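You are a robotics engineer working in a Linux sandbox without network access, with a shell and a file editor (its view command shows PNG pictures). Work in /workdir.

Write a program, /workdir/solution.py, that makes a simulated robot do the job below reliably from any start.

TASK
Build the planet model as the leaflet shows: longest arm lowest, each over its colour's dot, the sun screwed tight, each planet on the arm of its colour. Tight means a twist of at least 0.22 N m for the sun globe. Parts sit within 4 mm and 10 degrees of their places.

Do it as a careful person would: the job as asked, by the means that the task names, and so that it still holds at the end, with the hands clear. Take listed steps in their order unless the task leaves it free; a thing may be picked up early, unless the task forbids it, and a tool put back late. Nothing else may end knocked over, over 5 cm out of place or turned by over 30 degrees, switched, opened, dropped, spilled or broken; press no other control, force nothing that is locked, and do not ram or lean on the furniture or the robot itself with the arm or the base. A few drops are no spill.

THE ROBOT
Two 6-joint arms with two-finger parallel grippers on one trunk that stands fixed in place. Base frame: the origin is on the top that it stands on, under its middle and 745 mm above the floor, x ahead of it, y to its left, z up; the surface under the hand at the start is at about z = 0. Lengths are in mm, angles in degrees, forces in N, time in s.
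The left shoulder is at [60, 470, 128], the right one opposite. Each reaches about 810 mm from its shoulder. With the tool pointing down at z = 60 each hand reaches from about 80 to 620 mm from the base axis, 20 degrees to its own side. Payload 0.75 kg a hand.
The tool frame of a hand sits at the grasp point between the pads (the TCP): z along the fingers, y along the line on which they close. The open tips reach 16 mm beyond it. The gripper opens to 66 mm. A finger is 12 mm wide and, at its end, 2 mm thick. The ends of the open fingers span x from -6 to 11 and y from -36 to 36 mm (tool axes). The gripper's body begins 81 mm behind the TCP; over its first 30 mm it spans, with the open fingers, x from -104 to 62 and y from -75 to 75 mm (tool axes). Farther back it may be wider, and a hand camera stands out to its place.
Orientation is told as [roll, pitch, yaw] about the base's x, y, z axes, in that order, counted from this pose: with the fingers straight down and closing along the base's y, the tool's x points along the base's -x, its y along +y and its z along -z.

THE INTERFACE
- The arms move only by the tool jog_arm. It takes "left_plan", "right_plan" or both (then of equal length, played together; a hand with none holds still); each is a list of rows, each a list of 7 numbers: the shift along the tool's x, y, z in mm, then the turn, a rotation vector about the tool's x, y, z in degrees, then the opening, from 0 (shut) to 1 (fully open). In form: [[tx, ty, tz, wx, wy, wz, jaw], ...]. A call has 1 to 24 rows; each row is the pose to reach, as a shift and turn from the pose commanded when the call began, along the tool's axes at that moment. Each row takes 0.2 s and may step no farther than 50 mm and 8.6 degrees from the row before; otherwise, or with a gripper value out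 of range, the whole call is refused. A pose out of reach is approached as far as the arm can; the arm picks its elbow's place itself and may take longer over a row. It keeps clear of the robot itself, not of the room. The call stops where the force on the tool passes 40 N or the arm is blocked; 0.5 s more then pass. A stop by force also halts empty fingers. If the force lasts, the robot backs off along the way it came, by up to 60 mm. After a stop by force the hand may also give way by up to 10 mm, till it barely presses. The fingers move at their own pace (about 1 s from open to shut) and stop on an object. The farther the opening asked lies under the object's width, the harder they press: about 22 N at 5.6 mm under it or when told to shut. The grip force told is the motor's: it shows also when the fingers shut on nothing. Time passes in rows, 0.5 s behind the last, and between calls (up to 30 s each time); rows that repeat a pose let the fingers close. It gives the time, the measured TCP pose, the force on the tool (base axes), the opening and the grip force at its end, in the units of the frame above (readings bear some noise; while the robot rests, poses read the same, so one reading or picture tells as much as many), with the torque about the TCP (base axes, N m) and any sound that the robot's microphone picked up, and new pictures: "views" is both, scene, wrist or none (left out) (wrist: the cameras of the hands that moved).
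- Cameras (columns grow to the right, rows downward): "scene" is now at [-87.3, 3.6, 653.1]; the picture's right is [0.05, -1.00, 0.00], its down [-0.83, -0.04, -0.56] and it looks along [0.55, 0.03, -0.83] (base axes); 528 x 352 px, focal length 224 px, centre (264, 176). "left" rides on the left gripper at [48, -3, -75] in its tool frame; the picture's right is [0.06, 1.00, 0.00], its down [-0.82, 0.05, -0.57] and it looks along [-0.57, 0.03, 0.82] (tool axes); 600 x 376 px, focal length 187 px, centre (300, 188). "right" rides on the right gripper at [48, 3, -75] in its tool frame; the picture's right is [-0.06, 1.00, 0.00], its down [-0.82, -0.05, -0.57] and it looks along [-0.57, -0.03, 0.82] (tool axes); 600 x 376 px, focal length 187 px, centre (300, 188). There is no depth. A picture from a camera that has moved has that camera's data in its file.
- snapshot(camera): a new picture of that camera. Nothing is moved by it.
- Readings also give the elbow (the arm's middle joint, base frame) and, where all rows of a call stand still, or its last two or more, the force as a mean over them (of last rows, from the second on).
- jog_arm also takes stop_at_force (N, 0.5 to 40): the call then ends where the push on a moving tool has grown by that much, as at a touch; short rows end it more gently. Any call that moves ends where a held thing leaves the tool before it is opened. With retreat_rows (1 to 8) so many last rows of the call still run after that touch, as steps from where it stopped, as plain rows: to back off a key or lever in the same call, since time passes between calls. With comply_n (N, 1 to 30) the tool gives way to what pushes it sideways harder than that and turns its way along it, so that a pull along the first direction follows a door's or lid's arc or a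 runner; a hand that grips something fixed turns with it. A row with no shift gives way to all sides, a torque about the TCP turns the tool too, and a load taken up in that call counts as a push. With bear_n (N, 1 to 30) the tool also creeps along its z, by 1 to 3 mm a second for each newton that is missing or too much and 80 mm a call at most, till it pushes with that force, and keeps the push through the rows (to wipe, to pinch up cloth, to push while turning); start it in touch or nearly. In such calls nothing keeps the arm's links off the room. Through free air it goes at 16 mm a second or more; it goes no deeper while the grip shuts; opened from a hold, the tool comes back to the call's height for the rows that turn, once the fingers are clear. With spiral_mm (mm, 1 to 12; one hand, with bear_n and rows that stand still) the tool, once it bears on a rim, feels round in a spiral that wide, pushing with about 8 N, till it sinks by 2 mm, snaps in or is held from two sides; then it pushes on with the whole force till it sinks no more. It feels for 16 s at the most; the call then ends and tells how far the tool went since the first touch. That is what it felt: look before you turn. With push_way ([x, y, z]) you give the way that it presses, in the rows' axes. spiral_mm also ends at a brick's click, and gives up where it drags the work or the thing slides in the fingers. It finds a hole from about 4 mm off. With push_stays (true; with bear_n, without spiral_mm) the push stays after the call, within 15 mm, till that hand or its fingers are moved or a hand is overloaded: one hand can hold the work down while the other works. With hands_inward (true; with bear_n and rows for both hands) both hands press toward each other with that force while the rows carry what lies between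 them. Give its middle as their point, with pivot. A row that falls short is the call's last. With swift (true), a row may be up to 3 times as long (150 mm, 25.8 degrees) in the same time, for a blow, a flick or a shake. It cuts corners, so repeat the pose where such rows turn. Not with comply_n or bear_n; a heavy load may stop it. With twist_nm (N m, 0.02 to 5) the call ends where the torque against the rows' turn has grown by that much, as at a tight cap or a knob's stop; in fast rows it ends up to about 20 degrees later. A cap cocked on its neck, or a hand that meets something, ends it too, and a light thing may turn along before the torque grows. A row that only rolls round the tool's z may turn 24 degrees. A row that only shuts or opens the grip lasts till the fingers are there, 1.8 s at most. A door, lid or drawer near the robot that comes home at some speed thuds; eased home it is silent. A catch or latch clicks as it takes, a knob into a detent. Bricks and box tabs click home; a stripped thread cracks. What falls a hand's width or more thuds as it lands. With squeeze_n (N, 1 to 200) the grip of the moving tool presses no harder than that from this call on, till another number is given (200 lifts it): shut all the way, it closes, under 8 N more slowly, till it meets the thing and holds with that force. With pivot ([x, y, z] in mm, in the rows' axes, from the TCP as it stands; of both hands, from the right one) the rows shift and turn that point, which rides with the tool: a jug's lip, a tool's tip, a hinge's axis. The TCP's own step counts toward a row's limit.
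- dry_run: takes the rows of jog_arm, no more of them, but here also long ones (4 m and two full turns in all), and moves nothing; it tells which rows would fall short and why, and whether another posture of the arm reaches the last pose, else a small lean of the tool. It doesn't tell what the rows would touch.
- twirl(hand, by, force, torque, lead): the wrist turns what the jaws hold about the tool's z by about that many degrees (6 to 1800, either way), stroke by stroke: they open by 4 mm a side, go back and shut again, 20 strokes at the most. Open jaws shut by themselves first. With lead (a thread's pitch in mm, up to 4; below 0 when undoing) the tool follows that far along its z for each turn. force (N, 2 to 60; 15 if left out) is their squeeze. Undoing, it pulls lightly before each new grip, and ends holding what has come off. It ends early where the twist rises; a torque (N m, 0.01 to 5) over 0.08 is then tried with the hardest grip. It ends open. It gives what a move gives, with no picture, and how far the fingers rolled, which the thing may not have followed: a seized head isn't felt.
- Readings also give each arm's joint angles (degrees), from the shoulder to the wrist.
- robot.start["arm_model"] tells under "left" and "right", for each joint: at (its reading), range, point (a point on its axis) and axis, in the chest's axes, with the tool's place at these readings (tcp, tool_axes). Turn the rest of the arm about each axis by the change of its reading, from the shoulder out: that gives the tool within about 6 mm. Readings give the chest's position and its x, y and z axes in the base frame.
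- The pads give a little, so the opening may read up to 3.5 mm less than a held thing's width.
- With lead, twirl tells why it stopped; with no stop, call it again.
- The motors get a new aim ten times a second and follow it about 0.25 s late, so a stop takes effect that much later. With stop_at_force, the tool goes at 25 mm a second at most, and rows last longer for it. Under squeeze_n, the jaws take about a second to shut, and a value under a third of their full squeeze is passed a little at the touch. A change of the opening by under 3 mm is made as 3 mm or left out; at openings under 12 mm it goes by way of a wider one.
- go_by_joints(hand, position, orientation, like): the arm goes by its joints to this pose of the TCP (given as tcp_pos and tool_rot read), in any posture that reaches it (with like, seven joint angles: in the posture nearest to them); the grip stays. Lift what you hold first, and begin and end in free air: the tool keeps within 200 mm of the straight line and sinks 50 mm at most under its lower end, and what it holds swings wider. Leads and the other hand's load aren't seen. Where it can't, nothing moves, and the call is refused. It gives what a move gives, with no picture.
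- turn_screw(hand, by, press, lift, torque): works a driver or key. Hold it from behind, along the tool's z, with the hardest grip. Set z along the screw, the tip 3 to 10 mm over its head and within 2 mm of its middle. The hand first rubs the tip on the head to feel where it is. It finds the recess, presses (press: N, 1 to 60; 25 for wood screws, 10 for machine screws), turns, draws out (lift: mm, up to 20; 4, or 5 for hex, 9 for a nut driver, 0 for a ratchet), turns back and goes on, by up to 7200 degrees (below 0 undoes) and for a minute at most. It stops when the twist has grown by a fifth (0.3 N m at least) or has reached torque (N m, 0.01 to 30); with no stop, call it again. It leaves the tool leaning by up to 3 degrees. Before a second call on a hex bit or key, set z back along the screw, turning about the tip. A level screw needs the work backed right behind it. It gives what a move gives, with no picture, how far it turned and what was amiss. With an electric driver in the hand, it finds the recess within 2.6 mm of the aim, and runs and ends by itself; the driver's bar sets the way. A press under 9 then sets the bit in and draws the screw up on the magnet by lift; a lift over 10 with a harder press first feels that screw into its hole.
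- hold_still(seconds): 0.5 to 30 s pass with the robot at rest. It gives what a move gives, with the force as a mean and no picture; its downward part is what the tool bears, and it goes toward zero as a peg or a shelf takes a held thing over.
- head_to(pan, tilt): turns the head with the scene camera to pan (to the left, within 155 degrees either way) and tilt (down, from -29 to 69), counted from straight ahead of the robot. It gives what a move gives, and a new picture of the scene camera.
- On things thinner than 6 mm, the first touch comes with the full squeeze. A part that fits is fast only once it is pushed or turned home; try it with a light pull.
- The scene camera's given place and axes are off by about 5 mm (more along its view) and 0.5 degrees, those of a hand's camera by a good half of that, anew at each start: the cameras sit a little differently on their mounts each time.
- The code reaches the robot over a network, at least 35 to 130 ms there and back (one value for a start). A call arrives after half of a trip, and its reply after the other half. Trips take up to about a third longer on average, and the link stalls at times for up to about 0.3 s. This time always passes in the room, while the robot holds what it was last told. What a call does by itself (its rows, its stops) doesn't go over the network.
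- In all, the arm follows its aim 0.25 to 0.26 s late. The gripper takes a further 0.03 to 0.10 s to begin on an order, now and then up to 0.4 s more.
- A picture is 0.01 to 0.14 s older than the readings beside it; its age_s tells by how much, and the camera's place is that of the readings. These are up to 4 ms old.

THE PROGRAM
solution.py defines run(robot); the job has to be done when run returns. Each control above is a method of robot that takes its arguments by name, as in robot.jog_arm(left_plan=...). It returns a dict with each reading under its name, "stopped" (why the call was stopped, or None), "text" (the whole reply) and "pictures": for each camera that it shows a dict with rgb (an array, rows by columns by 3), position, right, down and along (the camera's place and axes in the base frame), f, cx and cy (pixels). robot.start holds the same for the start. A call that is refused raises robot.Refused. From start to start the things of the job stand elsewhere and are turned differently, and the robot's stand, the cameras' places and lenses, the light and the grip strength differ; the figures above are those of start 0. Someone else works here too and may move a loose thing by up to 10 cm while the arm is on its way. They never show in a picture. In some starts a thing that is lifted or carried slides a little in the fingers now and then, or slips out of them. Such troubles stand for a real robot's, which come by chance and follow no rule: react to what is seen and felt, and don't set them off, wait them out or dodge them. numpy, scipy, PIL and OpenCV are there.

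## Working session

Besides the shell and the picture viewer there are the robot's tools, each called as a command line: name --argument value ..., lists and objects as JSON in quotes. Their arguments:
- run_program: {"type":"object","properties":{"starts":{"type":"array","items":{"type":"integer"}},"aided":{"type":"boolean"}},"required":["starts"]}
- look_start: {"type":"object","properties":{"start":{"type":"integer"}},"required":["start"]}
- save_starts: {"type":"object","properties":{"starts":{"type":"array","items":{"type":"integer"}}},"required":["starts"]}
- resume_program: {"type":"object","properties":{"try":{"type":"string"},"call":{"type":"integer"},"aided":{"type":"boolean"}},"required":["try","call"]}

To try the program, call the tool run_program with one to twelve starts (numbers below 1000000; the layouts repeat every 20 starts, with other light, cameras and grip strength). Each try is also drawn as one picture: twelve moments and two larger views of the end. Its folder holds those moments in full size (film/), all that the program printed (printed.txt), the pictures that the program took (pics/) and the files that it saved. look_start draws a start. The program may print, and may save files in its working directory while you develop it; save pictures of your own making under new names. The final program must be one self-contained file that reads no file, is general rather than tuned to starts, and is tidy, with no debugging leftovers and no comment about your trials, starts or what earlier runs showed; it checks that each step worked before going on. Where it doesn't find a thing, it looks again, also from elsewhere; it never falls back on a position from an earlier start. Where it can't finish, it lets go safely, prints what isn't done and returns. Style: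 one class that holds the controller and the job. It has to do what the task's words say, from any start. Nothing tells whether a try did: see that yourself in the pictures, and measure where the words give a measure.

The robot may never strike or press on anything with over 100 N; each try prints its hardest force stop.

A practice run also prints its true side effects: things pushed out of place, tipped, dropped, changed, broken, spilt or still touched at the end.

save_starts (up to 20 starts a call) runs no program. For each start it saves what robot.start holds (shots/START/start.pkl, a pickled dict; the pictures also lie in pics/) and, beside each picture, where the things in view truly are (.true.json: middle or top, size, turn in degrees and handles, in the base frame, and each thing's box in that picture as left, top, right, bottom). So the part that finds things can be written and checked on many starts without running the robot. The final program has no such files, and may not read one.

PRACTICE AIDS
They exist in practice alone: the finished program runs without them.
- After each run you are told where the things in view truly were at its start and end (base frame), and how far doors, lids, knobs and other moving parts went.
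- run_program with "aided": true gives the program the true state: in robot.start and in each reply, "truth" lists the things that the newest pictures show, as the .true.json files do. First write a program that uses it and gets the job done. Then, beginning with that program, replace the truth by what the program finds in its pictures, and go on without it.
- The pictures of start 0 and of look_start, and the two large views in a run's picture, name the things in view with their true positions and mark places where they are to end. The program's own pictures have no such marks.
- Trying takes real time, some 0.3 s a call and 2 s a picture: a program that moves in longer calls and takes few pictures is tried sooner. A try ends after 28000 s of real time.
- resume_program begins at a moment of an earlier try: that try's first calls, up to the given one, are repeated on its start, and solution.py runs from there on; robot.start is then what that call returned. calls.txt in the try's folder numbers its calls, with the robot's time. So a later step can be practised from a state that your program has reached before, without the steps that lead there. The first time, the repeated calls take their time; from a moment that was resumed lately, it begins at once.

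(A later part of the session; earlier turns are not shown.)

```bash
cd /workdir && cat src/00_head.py src/10_motion.py
```

```text
"""Builds the planet model: eight arms on the post, the sun on top, a planet on each arm.

Lengths are in mm and angles in degrees. Poses are 4 x 4 matrices.
"""
import re
from contextlib import suppress

import cv2
import numpy as np
from numpy.linalg import inv, norm
from scipy import ndimage
from scipy.optimize import least_squares
from scipy.spatial.transform import Rotation

UP = np.array([0.0, 0.0, 1.0])
JOINTS = [0, 1, 3, 4, 5, 6]
# how far each joint misses its aim when it is nudged
JOINT_SCATTER = np.array([0.06, 0.12, 0.15, 0.1, 0.12, 0.12])
SHOULDER = {"left": np.array([60.0, 470.0, 128.0]), "right": np.array([60.0, -470.0, 128.0])}
# within this distance of a shoulder or the mast, the hand may meet the robot's own body
NEAR_BODY = 215.0
# sections of a finger in the tool's axes: z, from x, to x, from y, to y (y from the pad outward)
FINGER = [(16, -2, 9, 0, 1.5), (-48, -26, 28, 2, 26), (-81, -21, 21, 2, 27)]
# the outline of an open finger's end as the hand's camera sees it, and the x at which the pads grip best
FINGERTIP = np.array([[-8.4, 33, -24], [-1.65, 33, 16], [8.65, 33, 16], [14.55, 39.8, -8]])
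FINGERTIPS, PAD_MIDDLE = np.array([FINGERTIP, FINGERTIP[::-1] * [1, -1, 1]]), 2.0
# the gripper as boxes (from, to) in the tool's axes, mirrored in y; the first five ride with the fingers
GRIPPER = np.array([
    [[-3, 0, 8], [9.5, 4, 16]], [[-6, 0, 0], [12, 6, 8]], [[-11, 0, -16], [16, 12, 0]], [[-19, 0, -32], [22, 19, -16]],
    [[-26, 0, -81], [28, 27, -32]], [[-22, 0, -105], [22, 75, -81]], [[20, 0, -95], [62, 14, -72]],
    [[-110, 0, -135], [-20, 28, -90]], [[-42, 0, -240], [42, 42, -100]]], float)

DISC_RADIUS, DISC_TOP = 100.0, 18.0
HEX_TOP, POST_TOP = 102.0, 119.0
BOARD_TOP, HOLDER_TOP = 8.0, 22.0
# half the size of the kit's two boards, the holders on the globes' board and the hubs' places on the arms' board
BOARD = np.array([150.0, 120.0])
HOLDERS = np.array([[x, y, HOLDER_TOP] for x in (-100, 0, 100) for y in (-80, 0, 80)])
SLOTS = {"yellow": (-129, -87), "purple": (-129, -29), "orange": (-129, 29), "teal": (-129, 87),
         "blue": (129, -87), "grey": (129, -29), "red": (129, 29), "white": (129, 87)}
DOT_RADIUS = 8.8
# colour: (direction on the disc, distance of the dot from the post, colour of the dot)
DOTS = {
    "purple": (0, 86, (60, 45, 120)), "teal": (180, 86, (55, 140, 135)),
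    "yellow": (120, 86, (160, 140, 50)), "orange": (300, 86, (165, 95, 45)),
    "red": (60, 86, (150, 45, 35)), "blue": (240, 86, (35, 80, 150)),
    "white": (0, 62, (170, 165, 150)), "grey": (180, 62, (100, 95, 90)),
}

# colour: (distance from the hub to the cup, height of the cup's rim), lowest arm first
ARMS = {"purple": (156, 94.8), "teal": (140, 83.6), "yellow": (124, 72.5), "orange": (108, 61.3),
        "red": (92, 50.2), "blue": (79, 39.0), "white": (66, 27.9), "grey": (53, 16.7)}
HUB_RADIUS, HUB_HEIGHT, HUB_FLATS, BORE_RADIUS = 13.9, 11.0, 24.2, 7.08
CUP_RADIUS, CUP_HEIGHT = 5.75, 14.0
# colour: radius
GLOBES = {"purple": 13.5, "teal": 14.0, "yellow": 16.4, "orange": 19.5, "red": 8.9, "blue": 11.45, "white": 10.9,
          "grey": 7.95, "sun": 24.0}
PEG_LENGTH, NECK_LENGTH, NECK_RADIUS, RING_RADIUS = 12.0, 14.9, 11.3, 27.0
# the wrist's stroke in screwing, and the twist (N m) that the sun is tightened to
STROKE, TWIST = 280.0, 0.33
# how far from its arm's direction the hand may stand off a planet's cup, to keep clear of the sun
APPROACH = {"grey": 45, "white": 95, "blue": 105}
BASE, SUN = ("base", "dark"), ("globe", "sun")
PLANETS = [("globe", colour) for colour in reversed(ARMS)]
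HANDS = {"arm": "left", "globe": "right"}
PARTS = [("arm", colour) for colour in ARMS] + [SUN] + PLANETS
# material: (hue, its spread, least saturation), with the disc's white dot as neutral
HUES = {"purple": (82, 11, 0.55), "teal": (178, 16, 0.35), "yellow": (-83.5, 5, 0.55), "orange": (-57, 8, 0.55),
        "red": (-11, 15, 0.5), "blue": (135, 16, 0.5), "brass": (-72, 17, 0.65), "sun": (-77.5, 7, 1.45),
        "green": (180, 40, 0.4)}
# the globes that aren't of one colour, and their colours
SKINS = {"red": "mars", "blue": "earth"}
MARKINGS = {"mars": ["red", "white"], "earth": ["blue", "white", "green"]}


def rot(vector):
    """Rotation matrix of a rotation vector."""
    return cv2.Rodrigues(np.radians(np.asarray(vector, float)))[0]


def rotvec(matrix):
    """Rotation vector of a rotation matrix."""
    m = matrix[:3, :3]
    v = np.array([m[2, 1] - m[1, 2], m[0, 2] - m[2, 0], m[1, 0] - m[0, 1]]) / 2
    if np.trace(m) < -0.9:
        return np.degrees(cv2.Rodrigues(np.ascontiguousarray(m))[0].ravel())
    return np.degrees(v * np.arctan2(norm(v), (np.trace(m) - 1) / 2) / max(norm(v), 1e-12))


def frame(place=(0, 0, 0), turn=(0, 0, 0)):
    """Pose from a place and a rotation vector or matrix."""
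    pose = np.eye(4)
    pose[:3, :3] = rot(turn) if np.ndim(turn) == 1 else turn
    pose[:3, 3] = place
    return pose


def nudge(six):
    return frame(six[:3], six[3:6])


def apply(pose, points):
    return np.asarray(points, float) @ pose[:3, :3].T + pose[:3, 3]


def unit(vectors):
    vectors = np.asarray(vectors, float)
    return vectors / np.maximum(norm(vectors, axis=-1, keepdims=True), 1e-9)


def heading(angle):
    angle = np.radians(angle)
    return np.stack([np.cos(angle), np.sin(angle), 0 * angle], -1)


def azimuth(vector):
    return np.degrees(np.arctan2(vector[1], vector[0]))


def wrap(angle):
    return (angle + 180) % 360 - 180


def tool_turn(direction, lean):
    """Fingers down, then tipped toward `direction` by `lean`; the hand's camera trails behind."""
    return rot([0, 0, direction]) @ rot([0, -lean, 0]) @ np.diag([-1.0, 1.0, -1.0])


def soft(value, width):
    """A smooth step from 0 to 1 at value 0."""
    return 0.5 + 0.5 * np.tanh(value / width)


def across(direction):
    """Two unit vectors at right angles to a direction, or to each of many."""
    first = unit(np.cross(direction, [0.36, 0.48, -0.8]) + 1e-7)
    return np.stack([first, unit(np.cross(direction, first))], -2)


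def pointed(pose, axis):
    """A pose after the smallest turn about its origin that takes its z to this axis."""
    pivot = np.cross(pose[:3, 2], axis) + 1e-9 * pose[:3, 0]
    return frame(pose[:3, 3], rot(unit(pivot) * np.degrees(np.arctan2(norm(pivot), pose[:3, 2] @ axis))) @ pose[:3, :3])


def tilt(pose):
    return np.degrees(np.arccos(np.clip(pose[2, 2], -1, 1)))


def circle(radius, height=0.0, count=24):
    return heading(np.arange(count) * 360 / count) * radius + UP * height


def solids_of(part):
    """A part as convex solids (material, corners, radius of a ball); an earlier one hides a later one.

    A rim is a sharp edge on a hub's top, a far rim the one that shows through its bore.
    An arm's origin is under its hub, with x toward its cup. A globe's is its centre, with its peg down.
    """
    kind, colour = part

    def rod(material, radius, low, high, x=0.0, count=24):
        return material, np.vstack([circle(radius, low, count), circle(radius, high, count)]) + [x, 0, 0], 0

    if kind == "base":
        return [("dot " + name, heading(angle) * distance + circle(DOT_RADIUS, DISC_TOP, 36), 0)
                for name, (angle, distance, _) in DOTS.items()]
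    if kind == "arm":
        reach, height = ARMS[colour]
        bar = np.array([[x, y, z] for x in (10, reach + 3.7) for y in (-3.6, 3.6) for z in (0, 3)])
        bore = heading(np.arange(30, 360, 60.0)) * BORE_RADIUS
        return [("hole in " + colour, circle(3.2, height) + [reach, 0, 0], 0),
                rod(colour, CUP_RADIUS, height - CUP_HEIGHT, height, reach), rod("brass", 2, 3, height - 13, reach, 12),
                ("rim", bore + UP * HUB_HEIGHT, 0), ("far rim", bore, 0), ("rim", circle(HUB_RADIUS, HUB_HEIGHT, 36), 0),
                rod("brass", HUB_RADIUS, 0, HUB_HEIGHT, count=36), (colour, bar, 0)]
    radius = GLOBES[colour]
    ball = (SKINS.get(colour, colour), np.zeros((1, 3)), radius)
    if colour == "sun":
        return [("brass", *ball[1:]), rod("brass", NECK_RADIUS, -radius - NECK_LENGTH, 0)]
    tip = -radius - PEG_LENGTH
    peg = ("brass", np.vstack([circle(3, -radius), circle(3, tip + 1), circle(2.2, tip)]), 0)
    if colour != "yellow":
        return [ball, peg]
    dome = [circle(radius * np.cos(angle), radius * np.sin(angle), 36) for angle in np.radians(np.arange(3, 90, 8))]
    return [(colour, np.vstack(dome), 0), rod(None, RING_RADIUS, -0.8, 0.8, count=36), ball, peg]


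def screens_of(part, pose):
    """A part's solids at a pose, as things that only hide others."""
    return [(None, apply(pose, corners), radius) for material, corners, radius in solids_of(part) if "rim" not in str(material)]


def spheres_of(part):
    """A part as rows of spheres (x, y, z, radius), in the same frame as its solids."""
    kind, colour = part
    if kind == "base":
        groups = [(np.linspace([0, 0, 25], [0, 0, 98], 10), 7), ([[0, 0, 108], [0, 0, POST_TOP - 4.5]], 4.5)]
    elif kind == "arm":
        reach, height = ARMS[colour]
        groups = [(circle(8.5, 5.5, 6), 5.5), (np.linspace([17, 0, 0.5], [reach, 0, 0.5], reach // 7), 3.5),
                  (np.linspace([reach, 0, 3], [reach, 0, height - 13], int(height // 7)), 3),
                  ([[reach, 0, height - 9], [reach, 0, height - 5]], 6.5)]
    else:
        radius = GLOBES[colour]
        groups = [([[0, 0, 0]], radius), (-UP * np.array([[radius + 3], [radius + 9]]), 3)]
        groups += {"yellow": [(circle(RING_RADIUS - 2.5, 0, 24), 2.5)],
                   "sun": [(circle(NECK_RADIUS - 4, 4 - radius - NECK_LENGTH, 8), 4)]}.get(colour, [])
    return np.vstack([np.c_[points, np.full(len(points), radius)] for points, radius in groups])


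def placed(part, pose):
    spheres = spheres_of(part)
    return np.c_[apply(pose, spheres[:, :3]), spheres[:, 3]]


def lowest(part, pose):
    """Height of a part's lowest point."""
    return min(apply(pose, corners)[:, 2].min() - radius for _, corners, radius in solids_of(part))


def foot_of(colour):
    """The end of a globe's peg or neck, in its own frame."""
    return -UP * (GLOBES[colour] + (NECK_LENGTH if colour == "sun" else PEG_LENGTH))


def slant_of(axis):
    """How far a held globe's foot is turned toward the hand's camera, for its axis in the tool's frame."""
    return np.degrees(np.arctan2(-axis[0], -axis[2]))


def least_slant(colour):
    """The slant from which the hand's camera sees a held globe's foot."""
    return {"sun": 19.0, "yellow": 35.0}.get(colour, 3 + 1.3 * GLOBES[colour])


def backed(tool, distance):
    return tool @ frame([0, 0, -distance])


def raised(pose, height):
    return frame(UP * height) @ pose


def name_of(part):
    return "the sun" if part == SUN else f"the {part[1]} {part[0]}"


class Trouble(Exception):
    """A step could not be done."""


class PlanetModelBuilder:
    """The controller of both arms and the job that it does."""

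    def __init__(self, robot):
        self.robot = robot
        self.reading = robot.start
        self.chain, self.mount, self.first_angles, self.errors, self.white = {}, {}, {}, {}, {}
        self.command, self.jaw, self.drag = {}, {}, {}
        self.base, self.lost_base, self.leeway = None, False, 24.0
        # loose parts in the room's frame, mounted parts in the base's frame, each hand's part in its tool's frame
        self.loose, self.mounted, self.held = {}, {}, {}
        self.boards, self.failed_grips, self.trouble, self.failures = {}, [], None, 0
        self.ready, self.tight = False, False
        # how many pictures in a row have failed to show the held part well
        self.unseen = 0
        for hand in SHOULDER:
            model = robot.start["arm_model"][hand]
            chest = np.array([0.0, 0.0, SHOULDER[hand][2]])
            axes = unit(np.array(model["axis"])[JOINTS])
            left, _, right = np.linalg.svd(np.array(model["tool_axes"]).T)
            tool = frame(model["tcp"] + chest, left @ right)
            self.chain[hand] = (np.array(model["at"])[JOINTS], np.array(model["point"])[JOINTS] + chest,
                                axes, tool, np.array(model["range"])[JOINTS])
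            self.mount[hand] = inv(tool) @ self.stated_camera(robot.start["pictures"][hand])
            # the joints' offsets (6), the arm's shift (3) and the camera's offset on its mount (6)
            self.errors[hand] = np.zeros(15)
            self.first_angles[hand] = self.command[hand] = self.joints(hand)
            self.jaw[hand] = 1.0
            self.drag[hand] = np.zeros((2, 6))

    # ------------------------------------------------------------------ kinematics

    def forward(self, hand, angles, jacobian=False):
        """Tool pose as the robot reckons it and, if asked, its change per degree of each joint."""
        rest, points, axes, tool, _ = self.chain[hand]
        pose, lines = np.eye(4), []
        for point, axis, angle in zip(points, axes, angles - rest):
            lines.append((pose[:3, :3] @ point + pose[:3, 3], pose[:3, :3] @ axis))
            turn = rot(axis * angle)
            pose = pose @ frame(point - turn @ point, turn)
        pose = pose @ tool
        if not jacobian:
            return pose
        points, axes = np.array(lines).transpose(1, 0, 2)
        return pose, np.vstack([np.radians(np.cross(axes, pose[:3, 3] - points)).T, axes.T])

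    def inverse(self, hand, pose, seed):
        """Joint angles near `seed` for which the robot reckons this pose; None if there are none."""
        angles = np.array(seed, float)
        for _ in range(25):
            now, jacobian = self.forward(hand, angles, True)
            error = np.r_[pose[:3, 3] - now[:3, 3], rotvec(pose[:3, :3] @ now[:3, :3].T)]
            if abs(error).max() < 1e-3:
                return angles
            step = np.linalg.lstsq(jacobian, error, rcond=1e-6)[0]
            angles += step * min(1.0, 30 / abs(step).max())
        return None

    def true_pose(self, hand, angles, errors=None):
        """Where the tool truly is at these joint readings."""
        errors = self.errors[hand] if errors is None else errors
        return frame(errors[6:9]) @ self.forward(hand, angles + errors[:6])

    def true_angles(self, hand, pose, seed):
        """Joint readings near `seed` at which the tool truly has this pose, or None."""
        errors = self.errors[hand]
        angles = self.inverse(hand, frame(-errors[6:9]) @ pose, seed + errors[:6])
        return None if angles is None else angles - errors[:6]

    def posture(self, hand, pose, margin=6.0):
        """Joint readings for a true pose, elbow up and clear of the limits; None if it is out of reach."""
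        wrist = pose[:3, 3] - 200 * pose[:3, 2] - SHOULDER[hand]
        if not (100 < norm(wrist[:2]) and norm(wrist) < 601 - 2 * margin):
            return None
        axes, limits = self.chain[hand][2], self.chain[hand][4]
        seed = np.array([azimuth(wrist) * axes[0, 2], 0, 90, 0, 80, 0])
        straight, jacobian = self.forward(hand, seed, True)
        left = straight[:3, :3].T @ pose[:3, :3]
        seed[5] = np.degrees(np.arctan2(left[1, 0] - left[0, 1], left[0, 0] + left[1, 1])) * (jacobian[3:, 5] @ straight[:3, 2])
        angles = self.true_angles(hand, pose, seed)
        if angles is None:
            return None
        angles = wrap(angles)
        inside = (angles > limits[:, 0] + margin) & (angles < limits[:, 1] - margin)
        return angles if inside.all() and angles[4] > 12 and abs(angles[3]) < 75 else None

    def joints(self, hand):
        """Joint readings, refined by the finer reading of the tool's pose."""
        roll, pitch, yaw = self.reading[hand + "_tool_rot"]
        turn = rot([0, 0, yaw]) @ rot([0, pitch, 0]) @ rot([roll, 0, 0]) @ tool_turn(0, 0)
        coarse = np.array(self.reading[hand + "_joint angles"])[JOINTS]
        fine = self.inverse(hand, frame(self.reading[hand + "_tcp_pos"], turn), coarse)
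        return coarse if fine is None else fine

    def tool(self, hand):
        return self.true_pose(hand, self.joints(hand))

    # ------------------------------------------------------------------ motion

    def dead_band(self, hand, angles):
        """How far a joint's command must lead it to move it down (first row) or up (second row)."""
        pose, jacobian = self.forward(hand, angles, True)
        weight = -np.degrees(jacobian[2] + np.cross(jacobian[3:].T, np.radians(-120 * pose[:3, 2]))[:, 2]) / 1000
        low = [-0.19, min(-5.7 * weight[1], -0.5), -0.9, -0.12 - 5 * weight[3], -0.22 - 6 * weight[4], -0.2]
        high = [0.16, 0.35 - 1.35 * weight[1], 0.15, 0.14 - 5 * weight[3], 0.22 - 6 * weight[4], 0.18]
        return np.array([low, high]) + self.drag[hand]

    def send(self, hand, commands, look=False, **options):
        """Plays a list of joint commands as rows of jog_arm."""
        rows, last = [], self.command[hand]
        for angles in commands:
            for count in range(1, 200):
                poses = [self.forward(hand, each) for each in np.linspace(last, angles, count + 1)]
                steps = [inv(start) @ end for start, end in zip(poses, poses[1:])]
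                if all(norm(step[:3, 3]) < 46 and norm(rotvec(step)) < 8 for step in steps) and abs(angles - last).max() < 20 * count:
                    break
            rows += list(np.linspace(last, angles, count + 1)[1:])
            last = angles
        while rows:
            size = -(-len(rows) // -(-len(rows) // 22))
            batch, rows = rows[:size], rows[size:]
            origin = inv(self.forward(hand, self.command[hand]))
            steps = [origin @ self.forward(hand, angles) for angles in batch]
            plan = [[*map(float, step[:3, 3]), *map(float, rotvec(step)), float(self.jaw[hand])] for step in steps]
            views = "wrist" if look and not rows else "none"
            self.reading = self.robot.jog_arm(**{hand + "_plan": plan}, views=views, **options)
            self.command[hand] = batch[-1]
            reason = self.reading["stopped"] or ("out of reach" in self.reading["text"] and "out of reach")
            if reason:
                self.take_command(hand)
                raise Trouble(f"the {hand} hand was stopped: {reason}")
        return self.view(hand) if look else None

    def take_command(self, hand):
        """Gives a hand an absolute order to stay where it is, so that its command is known exactly."""
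        angles = self.joints(hand)
        angles = angles + self.dead_band(hand, angles).mean(0)
        pose = self.forward(hand, angles)
        turn = Rotation.from_matrix(pose[:3, :3] @ tool_turn(0, 0)).as_euler("xyz", degrees=True)
        with suppress(self.robot.Refused):
            self.reading = self.robot.go_by_joints(hand=hand, position=pose[:3, 3].tolist(), orientation=turn.tolist(),
                                                   like=np.insert(angles, 2, 0).tolist())
        self.command[hand] = angles

    def follow(self, hand, path, look=False, rest=0, **options):
        """Takes the joints along a path, leading each one by its friction in the way that it goes."""
        now = self.joints(hand)
        lead, commands = self.command[hand] - now, []
        for index, angles in enumerate(path):
            low, high = self.dead_band(hand, angles)
            change = angles - now
            moving = abs(change) > 0.015
            before, lead = lead, np.where(moving, np.where(change > 0, high, low), np.clip(lead, low + 0.05, high - 0.05))
            if index == 0 and abs(lead - before).max() > 0.7:
                commands += [now + before + (lead - before) * share for share in (0.45, 0.8)]
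            now = np.where(moving, angles, now)
            commands.append(now + lead)
        return self.send(hand, commands + commands[-1:] * rest, look, **options)

    def swing(self, hand, start, goal):
        """A path of small steps that is straight in the joints' angles."""
        way = np.array([self.forward(hand, angles)[:3, 3] for angles in np.linspace(start, goal, 6)])
        turn = norm(rotvec(inv(self.forward(hand, start)) @ self.forward(hand, goal)))
        count = int(max(norm(np.diff(way, axis=0), axis=1).sum() / 30, abs(goal - start).max() / 7, turn / 6.5)) + 1
        return list(np.linspace(start, goal, count + 1)[1:])

    def above(self, hand, angles, height):
        """Joint readings with the tool that much higher, drawn in or out as far as its reach demands."""
        pose = raised(self.true_pose(hand, angles), height)
        inward = unit((SHOULDER[hand] - pose[:3, 3]) * [1, 1, 0])
        for shift in (0, 15, -15, 30, -30, 50, -50, 75, 100, 130):
            found = self.posture(hand, frame(inward * shift) @ pose, 2.0)
            if found is not None and abs(found - angles).max() < 90:
                return found
        return angles

    def exit_from(self, hand, angles, level):
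        """Waypoints from a pose up to a level and out of the robot's own way, where the hand can turn freely."""
        pose = self.true_pose(hand, angles)
        way = [angles, self.above(hand, angles, level - pose[2, 3]) if level > pose[2, 3] + 5 else angles]
        pose = self.true_pose(hand, way[-1])
        outward = (pose[:3, 3] - SHOULDER[hand]) * [1, 1, 0]
        outside = self.posture(hand, frame(unit(outward) * (NEAR_BODY - norm(outward))) @ pose, 2.0) if norm(outward) < NEAR_BODY else None
        return way if outside is None else way + [outside]

    def travel(self, hand, pose, look=False):
        """Goes to a pose through free air, rising on the way as far as the things in the room demand."""
        goal, now = self.posture(hand, pose, 2.0), self.joints(hand)
        if goal is None:
            raise Trouble(f"the {hand} hand can't reach {np.round(pose[:3, 3])}")
        obstacles, best = self.obstacles(), (-np.inf, None)
        for level in (0, 130, 160, 190, 220, 250, 290):
            way = self.exit_from(hand, now, level) + self.exit_from(hand, goal, level)[::-1]
            legs = [self.swing(hand, start, end) for start, end in zip(way, way[1:])]
            room = min(self.room(hand, self.true_pose(hand, angles), obstacles) for angles in way[1:2] + sum(legs[1:-1], []))
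            if room > best[0] + 2:
                best = (room, sum(legs, []))
            if room > 18:
                break
        path = [now]
        for angles in best[1]:
            path += [angles] if abs(angles - path[-1]).max() > 1e-6 else []
        ending = [goal + (path[max(len(path) - 2, 0)] - goal) * share for share in (0.4, 0.1, 0)]
        return self.follow(hand, path[1:-1] + ending, look, rest=1)

    def hover(self, hand, pose, height):
        """Goes to a place above a pose, or as nearly above it as the arm reaches."""
        angles = self.posture(hand, pose, 1.0)
        if angles is None:
            raise Trouble(f"the {hand} hand can't reach {np.round(pose[:3, 3])}")
        self.travel(hand, self.true_pose(hand, self.above(hand, angles, height)))

    def glide(self, hand, pose, step=10.0, look=False, **options):
        """Goes to a pose in a straight line, `step` mm a row."""
        start, angles = self.tool(hand), self.joints(hand)
        shift, turn = pose[:3, 3] - start[:3, 3], rotvec(pose[:3, :3] @ start[:3, :3].T)
        count = int(max(norm(shift) / step, norm(turn) / min(6, step))) + 1
        shares = np.linspace(0, 1, count + 1)[1:]
        if norm(shift) / count > 3:
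            shares = np.r_[shares[:-1], 1 - 0.4 / count, 1 - 0.12 / count, 1]
        path = []
        for share in shares:
            angles = self.true_angles(hand, frame(start[:3, 3] + shift * share, rot(turn * share) @ start[:3, :3]), angles)
            if angles is None:
                raise Trouble(f"the {hand} hand can't reach {np.round(pose[:3, 3])}")
            path.append(angles)
        return self.follow(hand, path, look, **options)

    def point_jacobian(self, hand, point):
        """Change of a point of the tool, and of the tool's turn, per degree of each joint."""
        tool, jacobian = self.forward(hand, self.joints(hand) + self.errors[hand][:6], True)
        jacobian[:3] += np.radians(np.cross(jacobian[3:].T, tool[:3, :3] @ np.asarray(point, float))).T
        return jacobian

    def settle(self, hand, pose, point=(0, 0, 0), within=0.35, height=1.5, turn=1.0, tries=6):
        """Nudges the sticky joints until a point of the tool lies where `pose` puts it."""
        scale = np.array([1 / within, 1 / within, 1 / height, 1 / turn, 1 / turn, 1 / turn])
        for attempt in range(tries + 1):
            now, tool = self.joints(hand), self.tool(hand)
            error = np.r_[apply(pose, point) - apply(tool, point), rotvec(pose[:3, :3] @ tool[:3, :3].T)]
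            if attempt == tries or max(norm((error * scale)[:2]), abs(error * scale)[2:].max()) < 1 + 0.07 * attempt:
                break
            jacobian = self.point_jacobian(hand, point) * scale[:, None]
            best = (np.inf, None)
            for free in np.array(np.meshgrid(*[[False, True]] * 6)).reshape(6, -1).T[1:]:
                change = np.zeros(6)
                change[free] = np.linalg.lstsq(jacobian[:, free], error * scale, rcond=None)[0]
                scatter = (norm(jacobian, axis=0) * JOINT_SCATTER)[free]
                cost = norm(jacobian @ change - error * scale) ** 2 + 0.4 * norm(scatter) ** 2
                best = min(best, (cost, change), key=lambda pair: pair[0])
            self.follow(hand, [now + best[1]])
            self.learn_drag(hand, now, best[1])

    def learn_drag(self, hand, before, wanted):
        """Corrects the dead band by what a small free move of the joints fell short or overshot."""
        missed = wanted - (self.joints(hand) - before)
        for joint in np.nonzero(abs(wanted) > 0.015)[0]:
            side = int(wanted[joint] > 0)
            self.drag[hand][side, joint] += np.clip(0.25 * missed[joint], -0.06, 0.06)
        self.drag[hand] = np.clip(self.drag[hand], -0.3, 0.3)

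    def sink(self, hand, depth, point=(0, 0, 0), step=1.0, **options):
        """Lowers a point of the tool by the shoulder alone, which leaves it in line; returns its height."""
        now, slope = self.joints(hand), self.point_jacobian(hand, point)[2, 1]
        count = int(abs(depth) / step) + 1
        self.follow(hand, [now - np.eye(6)[1] * depth / slope * share for share in np.linspace(0, 1, count + 1)[1:]], **options)
        return apply(self.tool(hand), point)[2]

    def grip(self, hand, opening, look=False, **options):
        """Sets the fingers' opening in mm and returns what they reached."""
        self.jaw[hand] = float(np.clip(opening / 66, 0, 1))
        self.send(hand, [self.command[hand]] * 2, look, **options)
        return self.reading[hand + "_gripper_width"]

    def note(self, *words):
        pass

    def checkpoint(self, part):
        pass
```

```bash
cd /workdir && cat src/20_camera.py
```

```text
    # ------------------------------------------------------------------ cameras

    @staticmethod
    def stated_camera(picture):
        left, _, right = np.linalg.svd(np.array([picture["right"], picture["down"], picture["along"]]).T)
        return frame(picture["position"], left @ right)

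    def view(self, camera):
        """The newest picture of a camera, with the joint readings that go with it."""
        picture = self.reading["pictures"][camera]
        view = {"camera": camera, "image": picture["rgb"].astype(np.float32), "f": picture["f"],
                "middle": np.array([picture["cx"], picture["cy"]]) - 0.5, "pose": self.stated_camera(picture)}
        if camera != "scene":
            view["angles"] = self.inverse(camera, view["pose"] @ inv(self.mount[camera]), self.joints(camera))
            view["width"] = self.reading[camera + "_gripper_width"]
            self.place_view(view)
        return view

    def place_view(self, view):
        hand = view["camera"]
        view["tool"] = self.true_pose(hand, view["angles"])
        view["pose"] = view["tool"] @ self.mount[hand] @ nudge(self.errors[hand][9:])

    def look(self, camera):
        self.reading = {**self.reading, **self.robot.snapshot(camera=camera)}
        return self.view(camera)

    @staticmethod
    def project(view, points):
        local = (np.asarray(points) - view["pose"][:3, 3]) @ view["pose"][:3, :3]
        return local[..., :2] / np.maximum(local[..., 2:], 1.0) * view["f"] + view["middle"]

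    @staticmethod
    def rays(view, pixels):
        flat = (np.asarray(pixels, float) - view["middle"]) / view["f"]
        return unit(np.concatenate([flat, np.ones(flat.shape[:-1] + (1,))], -1) @ view["pose"][:3, :3].T)

    def on_level(self, view, pixels, height):
        """Where the rays through these pixels meet a level plane."""
        rays, eye = self.rays(view, pixels), view["pose"][:3, 3]
        return eye + rays * (height - eye[2]) / np.minimum(rays[..., 2:], -0.02)

    @staticmethod
    def sample(image, pixels):
        """Values of a picture at sub-pixel places; NaN outside it."""
        flat = pixels.reshape(-1, 2)[:, ::-1].T
        layers = image.reshape(image.shape[:2] + (-1,))
        values = [ndimage.map_coordinates(layers[..., i], flat, order=1, cval=np.nan) for i in range(layers.shape[2])]
        return np.stack(values, -1).reshape(pixels.shape[:-1] + image.shape[2:])

    # ------------------------------------------------------------------ the base

    @staticmethod
    def dot_places():
        return np.array([heading(angle) * radius + UP * DISC_TOP for angle, radius, _ in DOTS.values()])

    def search_base(self, view, near, span):
        """Rough pose of the base within `span` of a place, by its dark disc and its ring of dots."""
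        cell, half = 2.0, span + 110
        grid = np.mgrid[-half:half:cell, -half:half:cell]
        points = np.stack([near[0] + grid[1], near[1] + grid[0], np.full_like(grid[0], DISC_TOP)], -1)
        plan = cv2.GaussianBlur(np.nan_to_num(self.sample(view["image"], self.project(view, points))), (0, 0), 1.2)
        red, blue, top = plan[..., 0], plan[..., 2], plan.max(2)
        navy = (blue > red * 1.15 + 1) & (top < 95) & (blue > 16)
        wood = (red > blue * 1.2) & (top > 45)
        if navy.sum() < 500:
            return None
        radius = np.hypot(*np.mgrid[-55:56, -55:56]) * cell
        disc = cv2.filter2D(np.float32(navy - 1.5 * wood), -1, np.float32(radius < 97), borderType=0)
        disc += 2 * cv2.filter2D(np.float32(1.0 * wood - navy), -1, np.float32(radius > 101), borderType=0) * 0.5
        row, column = np.unravel_index(disc.argmax(), disc.shape)
        ground = np.median(plan[navy], 0)
        shade = plan / (plan.sum(2, keepdims=True) + 1e-3)
        bright = np.clip(norm(plan - ground, axis=2) / 40, 0, 1) * (top > 1.3 * ground.max())
        around = cv2.blur(np.float32(navy), (15, 15))
        maps = [np.pad(cv2.dilate(np.float32(bright * np.minimum(around * 3, 1) * np.exp(
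            -(norm(shade - np.array(colour) / sum(colour), axis=2) / 0.1) ** 2)), np.ones((3, 3))), 60)
            for _, _, colour in DOTS.values()]
        best = (0, None)
        for angle in range(0, 360, 2):
            cells = np.round(self.dot_places() @ rot([0, 0, angle]).T / cell).astype(int)
            score = sum(m[row + y + 50:row + y + 71, column + x + 50:column + x + 71] for m, (x, y, _) in zip(maps, cells))
            score = cv2.GaussianBlur(score, (0, 0), 1)
            if score.max() > best[0]:
                y, x = np.unravel_index(score.argmax(), score.shape)
                place = [near[0] - half + (column + x - 10) * cell, near[1] - half + (row + y - 10) * cell, 0]
                best = (score.max(), frame(place, [0, 0, angle]))
        return best[1] if best[0] > 1.5 else None

    def find_dots(self, view, base, reach):
        """Indices and exact pixels of the dots that show, searched within `reach` of where `base` puts them."""
        spokes = heading(np.arange(0, 360, 15.0))
        radii = np.arange(DOT_RADIUS - reach, DOT_RADIUS + reach, 0.25)
        basis, every = np.c_[spokes[:, :2], np.ones(len(spokes))], np.arange(len(spokes))
        indices, pixels = [], []
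        for index, middle in enumerate(self.dot_places()):
            good = np.zeros(1)
            for _ in range(2):
                lines = self.sample(view["image"], self.project(view, apply(base, middle + radii[:, None] * spokes[:, None])))
                if np.isnan(lines).any():
                    good = np.zeros(1)
                    break
                inner = np.median(lines[:, :3].reshape(-1, 3), 0)
                outer = np.median(lines[:, -8:-4].reshape(-1, 3), 0)
                share = (lines - outer) @ (inner - outer) / (norm(inner - outer) ** 2 + 1e-6)
                edge = np.argmax(share < 0.5, 1)
                good = (edge > 2) & (edge < len(radii) - 7) & (norm(inner - outer) > 20)
                edge = np.clip(edge, 1, len(radii) - 7)
                good &= norm(lines[every, edge + 6] - outer, axis=1) < 0.3 * norm(inner - outer)
                if good.sum() < 10:
                    break
                found = radii[edge] - 0.25 * (0.5 - share[every, edge]) / (share[every, edge - 1] - share[every, edge] + 1e-9)
                for _ in range(3):
                    circle = np.linalg.lstsq(basis[good], found[good], rcond=None)[0]
                    miss = abs(found - basis @ circle)
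                    good &= miss < max(0.35, 2.5 * np.median(miss[good]))
                middle = middle + [circle[0], circle[1], 0]
            if good.sum() >= 14 and abs(circle[2] - DOT_RADIUS) < 0.9:
                indices.append(index)
                pixels.append(self.project(view, apply(base, middle)))
        return np.array(indices, int), np.array(pixels).reshape(-1, 2)

    def sight_base(self, view, guess, tilt=0.02):
        """Fits the base to the dots in one picture; returns its pose there and the dots, or None."""
        pose = guess
        for reach in (7, 5, 4):
            indices, pixels = self.find_dots(view, pose, reach)
            if len(indices) < 3:
                return None
            dots = self.dot_places()[indices]

            def misses(six):
                seen = self.project(view, apply(guess @ nudge(six), dots)) - pixels
                return np.r_[seen.ravel(), six * [0.002, 0.002, tilt / 3, tilt, tilt, 0.002]]

            fit = least_squares(misses, np.zeros(6), loss="soft_l1", f_scale=0.2)
            pose = guess @ nudge(fit.x)
        good = norm(fit.fun[:-6].reshape(-1, 2), axis=1) < 0.5
        return (pose, indices[good], pixels[good]) if good.sum() >= 3 else None

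    def find_fingertips(self, views):
        """Pixels of the open fingers' corners, which stand dark against all that passes behind them."""
        light = np.percentile([view["image"].mean(2) for view in views], 75, axis=0) ** 2
        view = {**views[0], "pose": self.mount[views[0]["camera"]]}
        points = np.linspace(FINGERTIPS[:, :-1], FINGERTIPS[:, 1:], 12)[2:-2]
        normals = unit(np.diff(self.project(view, FINGERTIPS), axis=1))[..., ::-1] * [1, -1]
        normals *= np.sign((normals[0, 0] * (view["middle"] - self.project(view, FINGERTIP[0]))).sum())

        def pixels(guesses, places):
            return np.array([self.project({**view, "pose": view["pose"] @ frame(guess[:3], [0, 0, guess[3]])}, places)
                             for guess in guesses])

        def contrast(guesses, gap):
            lines = pixels(guesses, points)
            step = self.sample(light, lines + gap * normals) - self.sample(light, lines - gap * normals)
            return step.mean((1, 2, 3))

        guess = np.zeros(4)
        for gap, spread in ((5, 1.0), (2, 0.3), (1, 0.1)):
            guess = self.climb(lambda trials: contrast(trials, gap), guess, np.array([2.5, 2.5, 5, 1]) * spread)[0]
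        return pixels([guess], FINGERTIPS)[0]

    def solve_calibration(self, hand, sightings, fingertips):
        """Fits the arm's errors and the base's places to the dots and fingertips as they were seen.

        Returns the cost, the errors and the base's last place.
        """
        guesses = {sighting["stand"]: sighting["base"] for sighting in sightings}
        spread = np.r_[0.6, 0.6, 0.6, 3, 3, 3, 15, 15, 15, 3, 3, 4, 0.35, 0.35, 0.35, np.full(3 * len(guesses), 80)]
        first = self.forward(hand, self.first_angles[hand])

        def base_of(values, stand):
            x, y, yaw = values[15 + 3 * stand:][:3]
            return frame(guesses[stand][:3, 3] * [1, 1, 0] + [x, y, 0], [0, 0, azimuth(guesses[stand][:3, 0]) + yaw])

        def misses(values):
            out = [values / spread, (self.true_pose(hand, self.first_angles[hand], values) - first)[:3, 3] / 3]
            mount = self.mount[hand] @ nudge(values[9:15])
            out.append((self.project({**sightings[0], "pose": mount}, FINGERTIPS) - fingertips).ravel() / 0.4)
            for sighting in sightings:
                pose = self.true_pose(hand, sighting["angles"], values) @ mount
                dots = apply(base_of(values, sighting["stand"]), self.dot_places()[sighting["dots"]])
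                out.append((self.project({**sighting, "pose": pose}, dots) - sighting["pixels"]).ravel() / 0.2)
            return np.concatenate(out)

        start = np.r_[self.errors[hand], np.zeros(3 * len(guesses))]
        fit = least_squares(misses, least_squares(misses, start, x_scale=spread, max_nfev=6).x,
                            loss="soft_l1", f_scale=2.0, x_scale=spread, max_nfev=8)
        return 2 * fit.cost, fit.x[:15], base_of(fit.x, sightings[-1]["stand"])

    def park(self, hand):
        self.travel(hand, frame([330, np.sign(SHOULDER[hand][1]) * 420, 290], tool_turn(0, 0)))

    def calibrate(self, hand, fingertips):
        """Looks at the base from several sides and postures to learn where the hand and its camera truly are."""
        sightings, cost = [], 0.0
        # turn of the view, its slant from the vertical, its distance, and the sideways tip of the hand
        for turn, slant, distance, tip in ((0, 30, 330, 0), (-55, 25, 300, 10), (-100, 15, 270, -8), (-30, 45, 330, -15),
                                           (0, 15, 260, 0), (35, 45, 330, 15), (100, 15, 270, 8), (55, 25, 300, -10)):
            middle = self.base[:3, 3]
            direction = azimuth(middle - SHOULDER[hand]) + turn
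            eye = middle + distance * (UP * np.cos(np.radians(slant)) - heading(direction) * np.sin(np.radians(slant)))
            for back in range(0, 200, 20):
                place = eye - back * unit((middle - SHOULDER[hand]) * [1, 1, 0])
                sight = unit(middle - place)
                side = unit(np.cross(sight, heading(direction)))
                aim = frame(place, np.c_[-side, np.cross(sight, -side), sight]) @ frame(turn=[-18, 0, 0])
                pose = aim @ frame(turn=[0, 0, tip]) @ inv(self.mount[hand])
                if self.posture(hand, pose) is not None:
                    break
            else:
                continue
            view = self.travel(hand, pose, look=True)
            sightings, cost = self.add_sighting(view, sightings, cost, fingertips)
        if len(sightings) < 4:
            raise Trouble(f"the {hand} camera doesn't see the base")
        self.white[hand] = np.nanmedian([sighting["white"] for sighting in sightings], 0)

    def add_sighting(self, view, sightings, cost, fingertips):
        """Takes a picture of the base into the calibration, allowing that the base may have been moved."""
        hand, rough = view["camera"], self.search_base(view, self.base[:3, 3], 140)
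        seen = None if rough is None else self.sight_base(view, rough)
        if not seen or len(seen[1]) < 4:
            self.note("no sighting", hand)
            return sightings, cost
        colours = dict(zip(seen[1], self.sample(cv2.blur(view["image"], (3, 3)), seen[2])))
        new = {**view, "image": None, "base": seen[0], "dots": seen[1], "pixels": seen[2],
               "white": colours.get(list(DOTS).index("white"), np.full(3, np.nan))}
        stand = sightings[-1]["stand"] if sightings else 0
        choices = [sightings + [{**new, "stand": stand}]]
        fits = [self.solve_calibration(hand, choices[0], fingertips)]
        if sightings and fits[0][0] > cost + 80:
            choices.append(sightings + [{**new, "stand": stand + 1}])
            fits.append(self.solve_calibration(hand, choices[1], fingertips))
        pick = int(len(fits) > 1 and fits[1][0] < fits[0][0] - 60)
        cost, self.errors[hand], self.base = fits[pick]
        self.note("sighting", hand, len(seen[1]), [round(fit[0]) for fit in fits], self.base[:2, 3], self.errors[hand])
        return choices[pick], cost
```

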